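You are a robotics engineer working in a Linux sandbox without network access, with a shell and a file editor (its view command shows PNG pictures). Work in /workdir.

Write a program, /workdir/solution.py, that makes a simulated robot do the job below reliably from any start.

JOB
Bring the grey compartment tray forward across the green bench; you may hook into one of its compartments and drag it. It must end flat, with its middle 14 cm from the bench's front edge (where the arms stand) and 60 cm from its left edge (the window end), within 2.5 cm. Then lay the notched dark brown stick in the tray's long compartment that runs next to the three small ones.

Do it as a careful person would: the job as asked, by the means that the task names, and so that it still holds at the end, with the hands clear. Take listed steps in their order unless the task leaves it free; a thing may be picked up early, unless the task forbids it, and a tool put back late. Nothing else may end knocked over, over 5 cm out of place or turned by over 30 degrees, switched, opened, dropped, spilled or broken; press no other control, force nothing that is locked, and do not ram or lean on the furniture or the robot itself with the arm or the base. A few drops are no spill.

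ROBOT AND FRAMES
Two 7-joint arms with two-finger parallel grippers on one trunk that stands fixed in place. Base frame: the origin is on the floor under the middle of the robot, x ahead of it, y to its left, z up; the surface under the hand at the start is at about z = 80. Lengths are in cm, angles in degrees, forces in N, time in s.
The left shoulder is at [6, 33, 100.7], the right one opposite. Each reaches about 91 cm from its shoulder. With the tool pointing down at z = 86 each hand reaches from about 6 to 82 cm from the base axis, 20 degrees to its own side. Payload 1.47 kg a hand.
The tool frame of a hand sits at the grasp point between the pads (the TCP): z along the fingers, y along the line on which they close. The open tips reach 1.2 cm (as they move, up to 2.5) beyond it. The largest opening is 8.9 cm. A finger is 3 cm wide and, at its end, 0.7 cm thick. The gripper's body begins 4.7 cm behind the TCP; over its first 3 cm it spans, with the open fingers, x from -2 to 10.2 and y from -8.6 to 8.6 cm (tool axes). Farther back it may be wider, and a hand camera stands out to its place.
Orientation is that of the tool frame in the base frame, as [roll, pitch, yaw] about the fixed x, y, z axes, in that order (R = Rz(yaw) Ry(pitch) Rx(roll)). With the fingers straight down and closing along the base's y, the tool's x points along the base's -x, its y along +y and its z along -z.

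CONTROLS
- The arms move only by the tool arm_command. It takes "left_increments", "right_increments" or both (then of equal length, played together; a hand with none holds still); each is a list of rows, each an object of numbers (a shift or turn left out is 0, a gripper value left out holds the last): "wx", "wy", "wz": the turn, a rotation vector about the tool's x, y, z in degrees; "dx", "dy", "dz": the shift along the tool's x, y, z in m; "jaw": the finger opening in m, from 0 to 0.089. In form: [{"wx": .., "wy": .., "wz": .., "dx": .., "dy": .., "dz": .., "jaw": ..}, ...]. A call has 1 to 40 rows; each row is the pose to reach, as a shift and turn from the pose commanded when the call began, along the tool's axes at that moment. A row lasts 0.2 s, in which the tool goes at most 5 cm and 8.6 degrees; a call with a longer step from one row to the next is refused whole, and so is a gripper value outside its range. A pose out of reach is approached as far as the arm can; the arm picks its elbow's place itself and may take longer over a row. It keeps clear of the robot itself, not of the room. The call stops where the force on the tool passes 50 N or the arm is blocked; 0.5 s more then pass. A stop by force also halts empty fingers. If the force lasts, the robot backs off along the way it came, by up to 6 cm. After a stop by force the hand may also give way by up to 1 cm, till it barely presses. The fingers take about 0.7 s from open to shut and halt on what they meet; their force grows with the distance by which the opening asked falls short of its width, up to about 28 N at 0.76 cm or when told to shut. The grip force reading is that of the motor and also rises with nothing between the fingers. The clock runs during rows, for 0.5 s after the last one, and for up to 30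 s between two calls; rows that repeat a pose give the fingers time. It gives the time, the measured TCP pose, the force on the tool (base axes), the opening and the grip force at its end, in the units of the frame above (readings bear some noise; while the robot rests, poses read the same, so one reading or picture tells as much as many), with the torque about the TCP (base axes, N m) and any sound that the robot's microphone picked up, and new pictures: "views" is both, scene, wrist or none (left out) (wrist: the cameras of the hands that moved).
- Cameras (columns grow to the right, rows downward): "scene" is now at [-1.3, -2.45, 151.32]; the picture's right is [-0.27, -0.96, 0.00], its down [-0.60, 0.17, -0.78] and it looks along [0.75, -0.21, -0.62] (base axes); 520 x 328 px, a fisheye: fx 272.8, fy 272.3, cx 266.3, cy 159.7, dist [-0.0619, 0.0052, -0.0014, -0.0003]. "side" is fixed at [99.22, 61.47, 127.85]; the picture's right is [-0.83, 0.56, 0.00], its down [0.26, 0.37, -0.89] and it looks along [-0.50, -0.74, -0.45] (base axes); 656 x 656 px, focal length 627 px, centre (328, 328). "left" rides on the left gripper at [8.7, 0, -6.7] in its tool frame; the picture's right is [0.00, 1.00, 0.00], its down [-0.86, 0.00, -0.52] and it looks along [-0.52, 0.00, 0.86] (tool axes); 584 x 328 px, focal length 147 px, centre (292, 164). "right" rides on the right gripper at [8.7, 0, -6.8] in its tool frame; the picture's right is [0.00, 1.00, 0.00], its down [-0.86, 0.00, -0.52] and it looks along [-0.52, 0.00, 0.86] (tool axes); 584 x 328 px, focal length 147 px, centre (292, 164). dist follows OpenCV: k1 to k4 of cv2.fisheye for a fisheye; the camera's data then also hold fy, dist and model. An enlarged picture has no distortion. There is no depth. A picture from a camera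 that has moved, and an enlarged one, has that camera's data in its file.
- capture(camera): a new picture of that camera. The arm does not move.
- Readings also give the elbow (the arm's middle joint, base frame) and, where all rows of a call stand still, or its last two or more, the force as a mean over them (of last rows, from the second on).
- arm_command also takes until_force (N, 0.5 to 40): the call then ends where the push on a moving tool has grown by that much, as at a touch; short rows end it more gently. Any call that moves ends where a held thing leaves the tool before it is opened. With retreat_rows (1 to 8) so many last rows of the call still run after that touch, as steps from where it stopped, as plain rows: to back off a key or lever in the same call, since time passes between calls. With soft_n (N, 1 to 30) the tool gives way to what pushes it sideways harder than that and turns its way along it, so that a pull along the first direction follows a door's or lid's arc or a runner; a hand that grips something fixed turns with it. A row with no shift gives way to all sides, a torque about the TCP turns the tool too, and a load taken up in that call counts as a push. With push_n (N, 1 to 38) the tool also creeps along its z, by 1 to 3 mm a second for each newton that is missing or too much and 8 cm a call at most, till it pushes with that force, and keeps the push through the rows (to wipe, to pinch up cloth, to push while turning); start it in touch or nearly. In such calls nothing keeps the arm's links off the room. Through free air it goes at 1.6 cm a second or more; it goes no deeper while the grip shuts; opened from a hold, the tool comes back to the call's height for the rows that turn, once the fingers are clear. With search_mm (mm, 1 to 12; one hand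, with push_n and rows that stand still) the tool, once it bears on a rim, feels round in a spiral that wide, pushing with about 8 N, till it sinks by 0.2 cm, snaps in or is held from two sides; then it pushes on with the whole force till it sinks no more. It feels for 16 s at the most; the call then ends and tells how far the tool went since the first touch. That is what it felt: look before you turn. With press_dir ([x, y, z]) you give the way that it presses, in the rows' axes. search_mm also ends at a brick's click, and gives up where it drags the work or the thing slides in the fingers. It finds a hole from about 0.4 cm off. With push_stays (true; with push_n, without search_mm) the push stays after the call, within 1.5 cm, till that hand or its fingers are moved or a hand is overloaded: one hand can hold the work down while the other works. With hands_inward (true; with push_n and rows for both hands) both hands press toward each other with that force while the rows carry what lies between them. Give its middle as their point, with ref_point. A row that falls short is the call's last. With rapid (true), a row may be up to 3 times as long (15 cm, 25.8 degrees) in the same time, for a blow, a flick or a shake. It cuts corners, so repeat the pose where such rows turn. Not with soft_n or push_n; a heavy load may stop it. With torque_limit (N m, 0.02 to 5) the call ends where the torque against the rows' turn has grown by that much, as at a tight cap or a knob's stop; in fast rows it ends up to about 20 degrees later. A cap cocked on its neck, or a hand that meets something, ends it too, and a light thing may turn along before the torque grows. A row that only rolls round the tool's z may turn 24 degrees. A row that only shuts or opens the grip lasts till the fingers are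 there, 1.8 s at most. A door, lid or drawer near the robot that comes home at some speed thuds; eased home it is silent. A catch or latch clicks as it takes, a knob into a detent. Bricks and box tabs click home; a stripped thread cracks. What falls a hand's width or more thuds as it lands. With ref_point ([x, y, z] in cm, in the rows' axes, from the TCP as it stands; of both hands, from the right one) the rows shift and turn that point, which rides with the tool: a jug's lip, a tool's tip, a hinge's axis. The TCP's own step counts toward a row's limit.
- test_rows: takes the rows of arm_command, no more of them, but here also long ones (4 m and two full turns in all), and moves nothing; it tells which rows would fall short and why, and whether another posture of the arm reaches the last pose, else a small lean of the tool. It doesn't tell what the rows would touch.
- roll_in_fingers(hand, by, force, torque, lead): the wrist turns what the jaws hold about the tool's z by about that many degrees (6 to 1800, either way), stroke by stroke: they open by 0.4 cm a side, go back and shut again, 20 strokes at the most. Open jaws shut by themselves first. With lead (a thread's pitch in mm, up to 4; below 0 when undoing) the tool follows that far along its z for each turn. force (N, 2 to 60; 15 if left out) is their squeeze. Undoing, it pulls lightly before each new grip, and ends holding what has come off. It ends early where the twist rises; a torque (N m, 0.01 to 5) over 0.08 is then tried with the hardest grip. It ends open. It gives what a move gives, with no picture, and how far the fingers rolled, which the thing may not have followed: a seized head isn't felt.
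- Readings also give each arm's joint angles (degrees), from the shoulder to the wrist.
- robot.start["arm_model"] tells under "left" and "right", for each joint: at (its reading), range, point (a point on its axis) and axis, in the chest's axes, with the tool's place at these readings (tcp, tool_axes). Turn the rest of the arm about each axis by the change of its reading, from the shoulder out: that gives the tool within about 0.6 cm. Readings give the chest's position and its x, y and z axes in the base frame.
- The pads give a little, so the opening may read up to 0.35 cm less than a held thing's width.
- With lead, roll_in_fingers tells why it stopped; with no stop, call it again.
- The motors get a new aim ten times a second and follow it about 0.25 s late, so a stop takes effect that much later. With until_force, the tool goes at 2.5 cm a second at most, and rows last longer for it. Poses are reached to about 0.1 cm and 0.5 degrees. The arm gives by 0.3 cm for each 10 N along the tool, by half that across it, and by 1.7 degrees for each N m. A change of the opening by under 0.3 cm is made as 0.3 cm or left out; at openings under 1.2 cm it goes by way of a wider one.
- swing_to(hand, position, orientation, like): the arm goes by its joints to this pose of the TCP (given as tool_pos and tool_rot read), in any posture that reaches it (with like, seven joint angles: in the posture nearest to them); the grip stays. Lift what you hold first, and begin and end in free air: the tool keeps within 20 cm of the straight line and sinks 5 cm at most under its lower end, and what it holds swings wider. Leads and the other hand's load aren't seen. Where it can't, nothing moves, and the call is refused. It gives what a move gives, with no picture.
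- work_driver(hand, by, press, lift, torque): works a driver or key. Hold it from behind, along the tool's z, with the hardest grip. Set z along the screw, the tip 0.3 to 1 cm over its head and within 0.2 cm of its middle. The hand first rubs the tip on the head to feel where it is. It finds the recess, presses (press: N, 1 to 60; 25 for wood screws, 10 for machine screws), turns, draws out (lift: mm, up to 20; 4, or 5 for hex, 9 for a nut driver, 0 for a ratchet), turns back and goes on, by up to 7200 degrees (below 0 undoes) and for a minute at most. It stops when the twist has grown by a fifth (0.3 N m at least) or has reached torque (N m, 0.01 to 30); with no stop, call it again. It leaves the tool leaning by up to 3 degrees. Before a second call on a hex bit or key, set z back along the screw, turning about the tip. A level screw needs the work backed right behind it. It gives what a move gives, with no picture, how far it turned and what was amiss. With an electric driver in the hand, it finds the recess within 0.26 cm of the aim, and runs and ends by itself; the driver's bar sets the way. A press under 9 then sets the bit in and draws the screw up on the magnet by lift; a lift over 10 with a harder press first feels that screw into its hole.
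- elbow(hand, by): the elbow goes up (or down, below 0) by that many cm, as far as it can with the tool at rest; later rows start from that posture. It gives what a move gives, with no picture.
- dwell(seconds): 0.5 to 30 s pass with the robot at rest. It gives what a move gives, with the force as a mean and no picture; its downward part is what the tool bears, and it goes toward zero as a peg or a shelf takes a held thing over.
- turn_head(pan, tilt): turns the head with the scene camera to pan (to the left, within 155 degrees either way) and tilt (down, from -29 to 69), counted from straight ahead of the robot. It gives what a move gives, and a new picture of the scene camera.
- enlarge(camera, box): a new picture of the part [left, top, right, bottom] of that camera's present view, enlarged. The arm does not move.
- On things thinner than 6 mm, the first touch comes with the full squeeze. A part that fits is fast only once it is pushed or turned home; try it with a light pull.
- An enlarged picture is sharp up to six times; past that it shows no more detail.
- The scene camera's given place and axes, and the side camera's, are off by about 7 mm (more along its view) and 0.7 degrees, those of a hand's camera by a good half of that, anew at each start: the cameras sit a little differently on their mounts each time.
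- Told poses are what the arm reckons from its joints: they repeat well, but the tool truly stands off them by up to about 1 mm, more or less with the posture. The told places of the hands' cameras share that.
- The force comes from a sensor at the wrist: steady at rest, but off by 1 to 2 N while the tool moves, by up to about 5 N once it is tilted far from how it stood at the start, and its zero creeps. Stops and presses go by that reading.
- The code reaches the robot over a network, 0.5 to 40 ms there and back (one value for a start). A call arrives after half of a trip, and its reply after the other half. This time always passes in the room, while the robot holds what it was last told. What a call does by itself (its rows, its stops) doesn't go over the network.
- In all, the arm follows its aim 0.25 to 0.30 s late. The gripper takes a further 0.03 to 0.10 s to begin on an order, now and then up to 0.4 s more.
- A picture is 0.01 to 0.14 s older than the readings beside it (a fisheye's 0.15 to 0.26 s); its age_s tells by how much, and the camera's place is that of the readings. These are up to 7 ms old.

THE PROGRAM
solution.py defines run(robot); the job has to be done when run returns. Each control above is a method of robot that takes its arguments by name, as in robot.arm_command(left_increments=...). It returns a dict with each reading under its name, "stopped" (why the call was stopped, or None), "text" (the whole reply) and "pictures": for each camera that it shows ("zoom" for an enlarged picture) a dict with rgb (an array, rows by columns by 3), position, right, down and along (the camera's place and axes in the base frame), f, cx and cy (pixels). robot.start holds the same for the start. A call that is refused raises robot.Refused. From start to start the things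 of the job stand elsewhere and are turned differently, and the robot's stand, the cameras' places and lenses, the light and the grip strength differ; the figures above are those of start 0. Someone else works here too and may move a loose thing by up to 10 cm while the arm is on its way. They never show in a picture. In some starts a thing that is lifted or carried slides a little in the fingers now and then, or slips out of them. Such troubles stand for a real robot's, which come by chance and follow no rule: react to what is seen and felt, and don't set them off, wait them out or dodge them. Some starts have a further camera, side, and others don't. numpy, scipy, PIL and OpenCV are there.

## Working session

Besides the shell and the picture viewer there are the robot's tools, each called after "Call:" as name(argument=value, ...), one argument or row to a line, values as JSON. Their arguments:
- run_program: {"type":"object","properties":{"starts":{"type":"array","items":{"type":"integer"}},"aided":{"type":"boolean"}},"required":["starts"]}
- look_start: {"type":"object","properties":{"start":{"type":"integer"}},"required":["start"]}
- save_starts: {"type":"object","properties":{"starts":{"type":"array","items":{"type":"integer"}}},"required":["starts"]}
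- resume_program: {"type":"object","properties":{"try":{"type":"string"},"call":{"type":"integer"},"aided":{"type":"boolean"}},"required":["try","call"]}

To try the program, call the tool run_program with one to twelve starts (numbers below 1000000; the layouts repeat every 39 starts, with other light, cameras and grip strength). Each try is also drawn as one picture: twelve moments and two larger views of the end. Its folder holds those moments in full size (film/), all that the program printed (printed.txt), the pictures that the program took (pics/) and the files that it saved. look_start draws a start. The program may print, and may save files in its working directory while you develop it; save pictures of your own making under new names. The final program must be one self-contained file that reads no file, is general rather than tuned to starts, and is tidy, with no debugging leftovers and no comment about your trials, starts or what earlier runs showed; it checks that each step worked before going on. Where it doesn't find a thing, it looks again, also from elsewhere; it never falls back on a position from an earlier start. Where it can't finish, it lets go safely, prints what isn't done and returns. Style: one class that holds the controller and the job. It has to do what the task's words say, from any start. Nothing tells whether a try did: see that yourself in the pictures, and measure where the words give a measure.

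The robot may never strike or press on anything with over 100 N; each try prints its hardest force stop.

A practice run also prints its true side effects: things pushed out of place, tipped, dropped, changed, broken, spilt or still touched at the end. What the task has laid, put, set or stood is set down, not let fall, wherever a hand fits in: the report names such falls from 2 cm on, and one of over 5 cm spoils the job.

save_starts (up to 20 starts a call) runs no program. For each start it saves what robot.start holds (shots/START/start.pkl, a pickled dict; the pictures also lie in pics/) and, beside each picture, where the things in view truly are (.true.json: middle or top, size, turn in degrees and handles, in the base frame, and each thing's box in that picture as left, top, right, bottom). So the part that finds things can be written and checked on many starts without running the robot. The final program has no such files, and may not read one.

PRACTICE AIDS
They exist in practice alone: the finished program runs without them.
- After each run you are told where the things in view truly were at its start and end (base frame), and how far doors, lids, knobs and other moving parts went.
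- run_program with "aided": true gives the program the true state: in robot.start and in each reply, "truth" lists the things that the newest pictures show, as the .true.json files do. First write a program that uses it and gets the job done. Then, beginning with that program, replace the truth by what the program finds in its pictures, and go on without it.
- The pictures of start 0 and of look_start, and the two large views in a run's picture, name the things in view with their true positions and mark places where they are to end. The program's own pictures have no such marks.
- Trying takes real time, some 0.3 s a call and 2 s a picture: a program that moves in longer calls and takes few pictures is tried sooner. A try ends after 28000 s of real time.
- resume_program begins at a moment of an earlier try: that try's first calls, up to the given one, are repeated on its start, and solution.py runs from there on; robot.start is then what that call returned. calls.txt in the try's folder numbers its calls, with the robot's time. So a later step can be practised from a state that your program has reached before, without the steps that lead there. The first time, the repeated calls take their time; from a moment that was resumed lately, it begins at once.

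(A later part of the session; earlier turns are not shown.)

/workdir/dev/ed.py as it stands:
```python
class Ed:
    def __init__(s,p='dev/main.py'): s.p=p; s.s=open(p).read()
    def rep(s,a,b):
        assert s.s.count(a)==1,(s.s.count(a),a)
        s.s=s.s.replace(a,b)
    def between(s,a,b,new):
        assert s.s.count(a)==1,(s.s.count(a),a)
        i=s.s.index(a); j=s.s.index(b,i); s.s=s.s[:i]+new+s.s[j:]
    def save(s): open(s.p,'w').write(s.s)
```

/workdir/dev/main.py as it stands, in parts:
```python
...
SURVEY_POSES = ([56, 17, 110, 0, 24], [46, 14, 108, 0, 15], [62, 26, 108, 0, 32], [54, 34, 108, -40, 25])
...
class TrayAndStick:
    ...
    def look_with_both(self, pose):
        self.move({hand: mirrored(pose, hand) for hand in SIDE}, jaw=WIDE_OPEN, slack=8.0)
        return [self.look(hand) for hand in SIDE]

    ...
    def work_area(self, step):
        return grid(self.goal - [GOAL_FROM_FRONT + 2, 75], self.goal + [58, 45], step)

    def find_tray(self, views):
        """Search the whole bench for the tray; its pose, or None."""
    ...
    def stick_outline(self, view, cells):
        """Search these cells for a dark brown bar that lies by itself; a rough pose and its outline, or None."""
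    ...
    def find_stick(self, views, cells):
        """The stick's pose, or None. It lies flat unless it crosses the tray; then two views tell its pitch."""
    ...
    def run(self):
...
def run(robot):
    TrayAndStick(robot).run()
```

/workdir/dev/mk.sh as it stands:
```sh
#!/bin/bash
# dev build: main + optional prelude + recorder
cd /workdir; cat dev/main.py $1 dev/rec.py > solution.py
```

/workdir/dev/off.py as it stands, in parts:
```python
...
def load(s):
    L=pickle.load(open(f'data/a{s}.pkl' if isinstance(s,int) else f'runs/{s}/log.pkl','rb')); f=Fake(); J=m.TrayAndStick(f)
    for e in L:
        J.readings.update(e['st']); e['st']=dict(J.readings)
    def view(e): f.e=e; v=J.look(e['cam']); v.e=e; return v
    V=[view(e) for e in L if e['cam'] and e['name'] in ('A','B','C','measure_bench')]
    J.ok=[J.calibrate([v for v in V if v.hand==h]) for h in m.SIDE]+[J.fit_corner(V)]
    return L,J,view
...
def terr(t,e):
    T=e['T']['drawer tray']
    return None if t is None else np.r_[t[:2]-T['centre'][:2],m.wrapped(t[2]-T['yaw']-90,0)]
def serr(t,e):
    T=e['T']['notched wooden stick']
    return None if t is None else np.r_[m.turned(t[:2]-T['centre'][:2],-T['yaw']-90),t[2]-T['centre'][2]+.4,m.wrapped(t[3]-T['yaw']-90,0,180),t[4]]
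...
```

```bash
cd /workdir; python3 - <<'E'
import sys; sys.path.insert(0,'dev')
from ed import Ed
e=Ed()
e.rep("def find_stick(self, views, cells):","def find_stick(self, views, cells, least_score=0.0):")
e.rep("""        if not outlines:
            return None
        guess = outlines[0].guess""","""        if not outlines or outlines[0].score < least_score:
            return None
        guess = outlines[0].guess""")
e.rep("""        \"\"\"With both hands high and clear, find the tray, the stick and the clutter.\"\"\"
        for pose in SURVEY_POSES:
            views = self.look_with_both(pose)
""","""        \"\"\"With both hands high and clear, find the tray, the stick and the clutter.

        A doubtful likeness of the stick is taken only when no viewpoint shows a better one.
        \"\"\"
        views = []
        for pose in SURVEY_POSES:
            views += self.look_with_both(pose)
""")
e.rep("self.stick = self.find_stick(views, self.work_area(0.33))","self.stick = self.find_stick(views, self.work_area(0.33), 0.0 if pose is SURVEY_POSES[-1] else 0.7)")
e.save()
E
cat > dev/t7.py <<'E'
"""replay surveys with pooled views"""
import sys,glob; sys.path[:0]=['dev','.']
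from off import *
from multiprocessing import Pool
def one(run):
    L,J,view=load(run); V=[]; out=[]
    for i,e in enumerate(L):
        if 'survey' not in e['name']: V=[]; continue
        if not e['cam']: continue
        V.append(view(e))
        if len(V)%2: continue
        t0=time.time(); J.tray=J.find_tray(V); J.stick=None; sc=[]
        if J.tray is not None:
            C=J.work_area(.33); J.stick=J.find_stick(V,C); sc=max([o.score for o in [J.stick_outline(v,C) for v in V] if o],default=0)
        if len(V)>2 or J.tray is None or 0<sc<.75: out.append(f"{run[4:]} {i} n{len(V)} t{terr(J.tray,e)} s{serr(J.stick,e)} sc{sc:.2f} tilt{e['T']['notched wooden stick']['tilt']} {time.time()-t0:.1f}s")
        if i>220: break
    return out
if __name__=='__main__':
    with Pool(4) as P:
        for s in P.imap(one,sys.argv[1:]): [print(x) for x in s]
E
OMP_NUM_THREADS=1 timeout 550 python3 dev/t7.py 013_start81 014_start9285 014_start25324 012_start55 012_start52 012_start54 012_start58 011_start41 011_start46 011_start48 011_start39 2>&1 | tail -30
```

```text
start81 14 n4 t[0.06 0.03 0.15] s[ 0.01 -0.07 -0.   -0.27  0.  ] sc0.88 tilt0 3.6s
start81 30 n2 t[ 0.04 -0.18  0.88] s[-0.02 -0.12 -0.   -0.5   0.  ] sc0.53 tilt0 1.9s
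start9285 14 n4 t[-0.08  0.04  0.13] s[ 0.05 -0.13 -0.   -1.06  0.  ] sc0.85 tilt0 3.5s
start9285 33 n4 t[ 0.17 -0.18  0.14] s[-0.03 -0.21 -0.   -0.53  0.  ] sc0.89 tilt0 3.6s
start25324 46 n4 t[-0.05 -0.07  0.47] s[ 0.01 -0.12 -0.   -1.12  0.  ] sc0.91 tilt0 3.7s
start55 14 n4 t[-0.07 -0.18 -0.04] s[ 0.11  0.1  -0.   -2.14  0.  ] sc0.86 tilt0 2.5s
start55 50 n4 t[-0.08 -0.13  0.23] s[-0.18  0.71 -0.   -6.23  0.  ] sc0.64 tilt0 3.4s
start55 98 n4 t[-0.15 -0.11  0.55] s[ 0.11  0.22 -0.    1.38  0.  ] sc0.86 tilt0 3.9s
start55 101 n6 t[-0.14 -0.08  0.6 ] s[ 0.11  0.22 -0.    1.38  0.  ] sc0.86 tilt0 5.5s
start55 104 n8 t[-0.14 -0.11  0.56] s[ 0.1   0.19 -0.    1.33  0.  ] sc0.87 tilt0 6.7s
start55 135 n4 t[-0.15 -0.13  0.46] s[ 0.12  0.06 -0.    0.48  0.  ] sc0.88 tilt0 4.3s
start55 154 n4 t[-0.1  -0.13 -0.46] s[ 0.19  0.01 -0.    0.64  0.  ] sc0.93 tilt0 2.5s
start55 170 n4 t[-0.09 -0.14 -0.48] s[ 0.32  0.02 -0.   -0.08  0.  ] sc0.92 tilt0 3.1s
start52 14 n4 t[ 0.05 -0.14 -0.35] s[ 0.1  -0.04 -0.   -2.26  0.  ] sc0.90 tilt0 2.5s
start54 14 n4 t[-0.12 -0.06  0.09] s[ 0.12 -0.04 -0.   -0.66  0.  ] sc0.95 tilt0 3.8s
start58 14 n4 t[-0.01  0.02  0.05] s[ 0.16 -0.06 -0.   -0.55  0.  ] sc0.88 tilt0 3.8s
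start58 31 n4 t[-0.    0.02  0.07] s[ 0.17 -0.12 -0.   -1.01  0.  ] sc0.88 tilt0 3.9s
start41 14 n4 t[-0.02 -0.06  0.11] s[ 0.36 -0.05 -0.   -1.74  0.  ] sc0.87 tilt0 4.2s
start41 47 n2 t[-0.06  0.04  0.65] s[ 0.46 -0.92 -2.2  41.64  0.  ] sc0.56 tilt35 2.1s
start41 60 n2 t[-0.02  0.04  0.49] s[ 0.4  -0.66 -2.   40.18  0.  ] sc0.51 tilt30 2.8s
start46 14 n4 t[0.   0.05 0.12] s[ 0.09  0.04 -0.   -1.71  0.  ] sc0.76 tilt0 3.2s
start48 14 n4 t[ 0.02 -0.06  0.02] s[-0.12 -0.09 -0.   -1.61  0.  ] sc0.88 tilt0 2.6s
```

```bash
cd /workdir; dev/mk.sh dev/scen.py
```

```text
(no output)
```

Call:
run_program(
  starts=[119,124,127,158],
  aided=true,
)

```text
start 119: the program ran to its end; ended at 155 s after 112 calls; force stops 0; side effects: none; picture: runs/015_start119/film.png
truly, at the start (base frame, cm): drawer tray middle [68.9, 7.9, 81.7], turned -90.0 degrees; green bench front strip top [40.5, 5.0, 80.0], turned -90.0 degrees; notched wooden stick middle [50.8, -17.0, 80.9], turned 178.0 degrees; tray top [70.3, 7.9, 80.4], turned -90.0 degrees; white motor lead middle [61.4, -20.3, 80.9]; wired motor middle [62.5, -17.3, 80.8], turned 90.0 degrees; blue motor lead middle [63.3, -20.6, 80.9]; black push-in terminal middle [70.7, -24.1, 80.9], turned to 0.0 degrees (shut 0.0, open 90.0); sawn pine block middle [65.0, -33.5, 81.0], turned 5.0 degrees; wood offcut middle [58.0, -39.0, 80.5], turned -75.0 degrees; red push-in terminal middle [70.7, -25.9, 80.9], turned to 0.0 degrees (shut 0.0, open 90.0); rechargeable block battery middle [75.0, -25.0, 83.8], turned -90.0 degrees; battery box middle [73.8, -25.0, 81.3], turned -90.0 degrees; wood offcut middle [56.5, -48.0, 80.5], turned -35.0 degrees
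truly, at the end (base frame, cm): drawer tray middle [40.6, 20.5, 81.8], turned -90.0 degrees; green bench front strip top [40.5, 5.0, 80.0], turned -90.0 degrees; notched wooden stick middle [41.9, 17.3, 81.3], turned -180.0 degrees; tray top [42.0, 20.5, 80.4], turned -90.0 degrees; white motor lead middle [61.4, -20.3, 80.9]; wired motor middle [62.5, -17.3, 80.8], turned 90.0 degrees; blue motor lead middle [63.3, -20.6, 80.9]; rechargeable block battery middle [75.0, -25.0, 83.8], turned -90.0 degrees; black push-in terminal middle [70.7, -24.1, 80.9], turned to 0.0 degrees (shut 0.0, open 90.0); red push-in terminal middle [70.7, -25.9, 80.9], turned to 0.0 degrees (shut 0.0, open 90.0); sawn pine block middle [65.0, -33.5, 81.0], turned 5.0 degrees; battery box middle [73.8, -25.0, 81.3], turned -90.0 degrees; wood offcut middle [58.0, -39.0, 80.5], turned -75.0 degrees; spare motor middle [93.2, 13.0, 105.9], turned 88.0 degrees; hot glue stick middle [64.7, 41.5, 80.3], turned 177.0 degrees; hot glue stick middle [62.9, 43.1, 80.3], turned -171.0 degrees
truly, parts that move: black push-in terminal turns from 0 (shut) to 90 (open) degrees: 0 at the start, 0 to 0 on the way, 0 at the end; red push-in terminal turns from 0 (shut) to 90 (open) degrees: 0 at the start, 0 to 0 on the way, 0 at the end; glue gun trigger slides from 0 (shut) to 12 (open) mm: -0 at the start, -0 to -0 on the way, -0 at the end; battery box switch slides from 0 (shut) to 8 (open) mm: -0 at the start, -0 to -0 on the way, -0 at the end; wired motor shaft turns from 0 (shut) to 360 (open) degrees: 0 at the start, 0 to 0 on the way, 0 at the end
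STAGED (1.4, -13.8, 0) at 52 [  1.4 -15.1   3.1] -90.0 35
Looking again: the stick could not be laid in its compartment.
Done: the tray stands 0.4 cm from its place and the stick lies in it.
clock 155.1 calls 113 cpu 9.1

start 124: the program ran to its end; ended at 107 s after 73 calls; force stops 0; side effects: none; picture: runs/015_start124/film.png
truly, at the start (base frame, cm): drawer tray middle [73.0, 1.9, 81.7], turned -90.0 degrees; green bench front strip top [50.5, 0.0, 80.0], turned -90.0 degrees; notched wooden stick middle [46.7, -9.6, 80.9], turned -105.0 degrees; tray top [74.4, 1.9, 80.4], turned -90.0 degrees; white motor lead middle [71.4, -25.3, 80.9]; wired motor middle [72.5, -22.3, 80.8], turned 90.0 degrees; blue motor lead middle [73.3, -25.6, 80.9]; lolly stick middle [65.3, 42.5, 80.1], turned -92.0 degrees; wood offcut middle [68.0, -44.0, 80.5], turned -75.0 degrees; hot glue stick middle [72.9, 38.1, 80.3], turned -171.0 degrees; lolly stick middle [67.5, 44.0, 80.1], turned -87.0 degrees; hot glue stick middle [74.7, 36.5, 80.3], turned 177.0 degrees; sawn pine block middle [75.0, -38.5, 81.0], turned 5.0 degrees; hot glue stick middle [76.7, 37.0, 80.3], turned 4.0 degrees
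truly, at the end (base frame, cm): drawer tray middle [51.3, 14.9, 81.8], turned -91.0 degrees; green bench front strip top [50.5, 0.0, 80.0], turned -90.0 degrees; notched wooden stick middle [52.6, 11.7, 81.3], turned -1.0 degrees; tray top [52.7, 14.8, 80.4], turned -91.0 degrees; white motor lead middle [71.4, -25.3, 80.9]; wired motor middle [72.5, -22.3, 80.8], turned 90.0 degrees; blue motor lead middle [73.3, -25.6, 80.9]; black push-in terminal middle [80.7, -29.1, 80.9], turned to 0.0 degrees (shut 0.0, open 90.0); battery box switch middle [82.5, -30.0, 83.0], slid to -0.0 (shut 0.0, open 0.8); hot glue stick middle [74.7, 36.5, 80.3], turned 177.0 degrees; hot glue stick middle [72.9, 38.1, 80.3], turned -171.0 degrees; lolly stick middle [65.3, 42.5, 80.1], turned -92.0 degrees; red push-in terminal middle [80.7, -30.9, 80.9], turned to 0.0 degrees (shut 0.0, open 90.0); sawn pine block middle [75.0, -38.5, 81.0], turned 5.0 degrees; rechargeable block battery middle [85.0, -30.0, 83.8], turned -90.0 degrees; hot glue stick middle [76.7, 37.0, 80.3], turned 4.0 degrees
truly, parts that move: red push-in terminal turns from 0 (shut) to 90 (open) degrees: 0 at the start, 0 to 0 on the way, 0 at the end; black push-in terminal turns from 0 (shut) to 90 (open) degrees: 0 at the start, 0 to 0 on the way, 0 at the end; battery box switch slides from 0 (shut) to 8 (open) mm: -0 at the start, -0 to -0 on the way, -0 at the end; glue gun trigger slides from 0 (shut) to 12 (open) mm: -0 at the start, -0 to -0 on the way, -0 at the end; wired motor shaft turns from 0 (shut) to 360 (open) degrees: 0 at the start, 0 to 0 on the way, 0 at the end
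STAGED (1.4, -12.65, 0) at 48 [  1.2 -15.2   3.1] 269.0 35
Done: the tray stands 0.3 cm from its place and the stick lies in it.
clock 107.1 calls 74 cpu 6.0

start 127: the program ran to its end; ended at 161 s after 122 calls; force stops 0; side effects: none; picture: runs/015_start127/film.png
truly, at the start (base frame, cm): drawer tray middle [70.3, -4.1, 81.7], turned -90.0 degrees; green bench front strip top [45.5, -5.0, 80.0], turned -90.0 degrees; notched wooden stick middle [52.5, -16.3, 80.9], turned 127.0 degrees; tray top [71.7, -4.1, 80.4], turned -90.0 degrees; white motor lead middle [66.4, -30.3, 80.9]; wired motor middle [67.5, -27.3, 80.8], turned 90.0 degrees; blue motor lead middle [68.3, -30.6, 80.9]; wood offcut middle [63.0, -49.0, 80.5], turned -75.0 degrees; sawn pine block middle [70.0, -43.5, 81.0], turned 5.0 degrees; lolly stick middle [60.3, 37.5, 80.1], turned -92.0 degrees; rechargeable block battery middle [80.0, -35.0, 83.8], turned -90.0 degrees
truly, at the end (base frame, cm): drawer tray middle [46.0, 9.9, 81.8], turned -91.0 degrees; green bench front strip top [45.5, -5.0, 80.0], turned -90.0 degrees; notched wooden stick middle [47.2, 7.2, 81.3], turned 178.0 degrees; tray top [47.4, 9.9, 80.4], turned -91.0 degrees; wired motor middle [67.5, -27.3, 80.8], turned 90.0 degrees; white motor lead middle [66.4, -30.3, 80.9]; blue motor lead middle [68.3, -30.6, 80.9]; hot glue stick middle [69.7, 31.5, 80.3], turned 177.0 degrees; hot glue stick middle [67.9, 33.1, 80.3], turned -171.0 degrees; lolly stick middle [60.3, 37.5, 80.1], turned -92.0 degrees; hot glue stick middle [71.7, 32.0, 80.3], turned 4.0 degrees; lolly stick middle [62.5, 39.0, 80.1], turned -87.0 degrees; rechargeable block battery middle [80.0, -35.0,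 83.8], turned -90.0 degrees; hot glue stick middle [80.0, 33.1, 82.0], turned 0.0 degrees; hot glue gun middle [84.2, 27.7, 82.0], turned 0.0 degrees; battery box middle [78.8, -35.0, 81.3], turned -90.0 degrees
truly, parts that move: red push-in terminal turns from 0 (shut) to 90 (open) degrees: 0 at the start, 0 to 0 on the way, 0 at the end; black push-in terminal turns from 0 (shut) to 90 (open) degrees: 0 at the start, 0 to 0 on the way, 0 at the end; battery box switch slides from 0 (shut) to 8 (open) mm: -0 at the start, -0 to -0 on the way, -0 at the end; wired motor shaft turns from 0 (shut) to 360 (open) degrees: 0 at the start, 0 to 0 on the way, 0 at the end; glue gun trigger slides from 0 (shut) to 12 (open) mm: -0 at the start, -0 to -0 on the way, -0 at the end
STAGED (1.4, -14.6, 90) at 55 [  1.3 -14.6   0.9] 178.0 0
Done: the tray stands 0.3 cm from its place and the stick lies in it.
clock 160.5 calls 123 cpu 8.4

start 158: the program ran to its end; ended at 191 s after 139 calls; force stops 0; side effects: none; picture: runs/015_start158/film.png
truly, at the start (base frame, cm): drawer tray middle [68.9, 7.9, 81.7], turned -90.0 degrees; green bench front strip top [40.5, 5.0, 80.0], turned -90.0 degrees; notched wooden stick middle [50.8, -17.0, 80.9], turned 178.0 degrees; tray top [70.3, 7.9, 80.4], turned -90.0 degrees; white motor lead middle [61.4, -20.3, 80.9]; wired motor middle [62.5, -17.3, 80.8], turned 90.0 degrees; blue motor lead middle [63.3, -20.6, 80.9]; lolly stick middle [55.3, 47.5, 80.1], turned -92.0 degrees; hot glue stick middle [62.9, 43.1, 80.3], turned -171.0 degrees; hot glue stick middle [64.7, 41.5, 80.3], turned 177.0 degrees; lolly stick middle [57.5, 49.0, 80.1], turned -87.0 degrees; wood offcut middle [58.0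, -39.0, 80.5], turned -75.0 degrees; hot glue stick middle [66.7, 42.0, 80.3], turned 4.0 degrees; sawn pine block middle [65.0, -33.5, 81.0], turned 5.0 degrees
truly, at the end (base frame, cm): drawer tray middle [40.8, 20.0, 81.8], turned -90.0 degrees; green bench front strip top [40.5, 5.0, 80.0], turned -90.0 degrees; notched wooden stick middle [42.2, 16.7, 81.3], turned 0.0 degrees; tray top [42.2, 20.0, 80.4], turned -90.0 degrees; white motor lead middle [61.4, -20.3, 80.9]; wired motor middle [62.5, -17.3, 80.8], turned 90.0 degrees; blue motor lead middle [63.3, -20.6, 80.9]; battery box switch middle [72.5, -25.0, 83.0], slid to -0.0 (shut 0.0, open 0.8); rechargeable block battery middle [75.0, -25.0, 83.8], turned -90.0 degrees; black push-in terminal middle [70.7, -24.1, 80.9], turned to 0.0 degrees (shut 0.0, open 90.0); red push-in terminal middle [70.7, -25.9, 80.9], turned to 0.0 degrees (shut 0.0, open 90.0); sawn pine block middle [65.0, -33.5, 81.0], turned 5.0 degrees; battery box middle [73.8, -25.0, 81.3], turned -90.0 degrees; wood offcut middle [58.0, -39.0, 80.5], turned -75.0 degrees; push-on toy wheel middle [92.1, -10.4, 105.5], turned -90.0 degrees; spare motor middle [93.2, 13.0, 105.9], turned 88.0 degrees
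truly, parts that move: red push-in terminal turns from 0 (shut) to 90 (open) degrees: 0 at the start, 0 to 0 on the way, 0 at the end; battery box switch slides from 0 (shut) to 8 (open) mm: -0 at the start, -0 to -0 on the way, -0 at the end; black push-in terminal turns from 0 (shut) to 90 (open) degrees: 0 at the start, 0 to 0 on the way, 0 at the end; glue gun trigger slides from 0 (shut) to 12 (open) mm: -0 at the start, -0 to -0 on the way, -0 at the end; wired motor shaft turns from 0 (shut) to 360 (open) degrees: 0 at the start, 0 to 0 on the way, 0 at the end
STAGED (1.4, -13.8, 0) at 97 [  1.4 -15.1   3.1] -90.0 35
Looking again: the stick slipped out of the fingers.
Done: the tray stands 0.1 cm from its place and the stick lies in it.
clock 190.7 calls 140 cpu 13.3
```

```bash
cd /workdir; python3 dev/ana.py 015_start119 015_start158 | cut -c1-700; python3 dev/trace.py 015_start119 64 90 | grep -v "survey left\|set_jaw" | cut -c1-175
```

```text
015_start119 113 surveys 8 miss 0.6 stick [ 1.3 -3.2] z81.3 terr 0.32@54 serr 1.25@59 |  tray moved [-5.7  1.5] in 17..18(move<take_divider<dr);  tray moved [-2.9  0.8] in 18..19(feel_to<take_divider); STOP19(feel_to<take_divider<d) as far along as the tool got; stick moved [ 0.  -1.3] in 45..46(set_jaw);  tray moved [0. 1.] in 69..70(move<lay_in_tray); layl@84.13; layl@84.12; layl@84.16;  tray moved [ 0.1 -0.6] in 84..85(move<lay_aside<let_g); layl@83.68; stick moved [0.  1.2] in 86..87(set_jaw<set_down<lay); layl@83.12
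015_start158 140 surveys 13 miss 0.2 stick [ 1.4 -3.3] z81.3 terr 0.19@131 serr 1.22@99 | STOP38(move) pose is now the measured one; STOP55(move<lift_stick<pick_s) pose is now the measured one; STOP72(move<lift_stick<pick_s) pose is now the measured one; stick moved [ 0.  -1.3] in 90..91(set_jaw); STOP111(move<lay_in_tray) pose is now the measured one; layl@83.07
64 87 mv feel_to<pick_stick l[ 41.9   4.2  83.9 -88.5  -3.7] g4.5
65 0 PIC stick_between_fingers<pick_stick left
67 90 mv move<lift_stick<pick_stick l[ 41.9   4.2  87.5 -88.5  -3.6] g2.0
68 91 mv move<lift_stick<pick_stick l[ 41.9   4.2  87.6 -88.5   0.1] g2.0
69 92 mv move<lay_in_tray l[ 42.    0.4  87.1 -89.7   0.1] g2.0
70 94 mv move<lay_in_tray l[ 41.9  15.6  87.2 -89.7  -0.3] g2.0
71 0 PIC lay_in_tray left tray=[40.5 21.2  0.5] true[40.6 21.1 81.8],0,0
72 96 mv move<lay_in_tray l[ 42.   16.7  87.2 -89.7   0.1] g2.0
73 99 mv feel_to<set_down<lay_in_tray l[ 42.   16.7  84.1 -89.3   0.1] g2.0 STOP stopped in row 13 (left hand): the force
74 100 mv move<set_down<lay_in_tray l[ 41.9  16.7  87.2 -89.7   0.2] g2.0
75 101 mv move<lay_in_tray l[ 41.9  18.7  87.2 -89.3  -0.4] g2.0
76 0 PIC lay_in_tray left tray=[40.5 21.2  0.6] true[40.6 21.1 81.8],0,0
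77 102 mv move<lay_in_tray l[ 41.9  18.7  87.2 -89.3   0.1] g2.0
78 105 mv feel_to<set_down<lay_in_tray l[ 42.   18.7  84.1 -89.3   0.1] g2.0 STOP stopped in row 13 (left hand): the force
79 107 mv move<set_down<lay_in_tray l[ 41.9  18.7  87.2 -89.8   0.1] g2.0
80 108 mv move<lay_in_tray l[ 42.   14.7  87.2 -89.3   0.1] g2.0
81 0 PIC lay_in_tray left tray=[40.6 21.1  0.6] true[40.6 21.1 81.8],0,0
82 109 mv move<lay_in_tray l[ 42.2  14.6  87.2 -89.2   0.1] g2.0
83 112 mv feel_to<set_down<lay_in_tray l[ 42.1  14.7  84.2 -89.3  -0.4] g2.0 STOP stopped in row 13 (left hand): the force
84 114 mv move<set_down<lay_in_tray l[ 42.1  14.7  87.2 -89.8   0.1] g2.0
85 116 mv move<lay_aside<let_go l[ 42.5  -2.9  87.2 -89.8   0.1] g2.0
86 119 mv feel_to<set_down<lay_aside<let_go l[ 42.5  -2.9  83.7 -89.8   0.1] g2.0 STOP stopped in row 14 (left hand): the force
88 122 mv move<set_down<lay_aside<let_go l[ 42.5  -2.9  89.2 -89.8   0.1] g2.4
89 126 mv move<survey l[ 55.9  17.  110.    0.4  23.9] g8.9 r[ 56.  -17.  110.   -0.   24.1] g8.9
```

```bash
cd /workdir; cp dev/main.py solution.py; cp dev/main.py dev/main_v1.py; grep -n "truth\|pickle\|open(" solution.py; awk 'length>120' solution.py; tail -5 solution.py
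```

```text
            print("Not done: the stick was not seen lying in the long compartment.")


def run(robot):
    TrayAndStick(robot).run()
```

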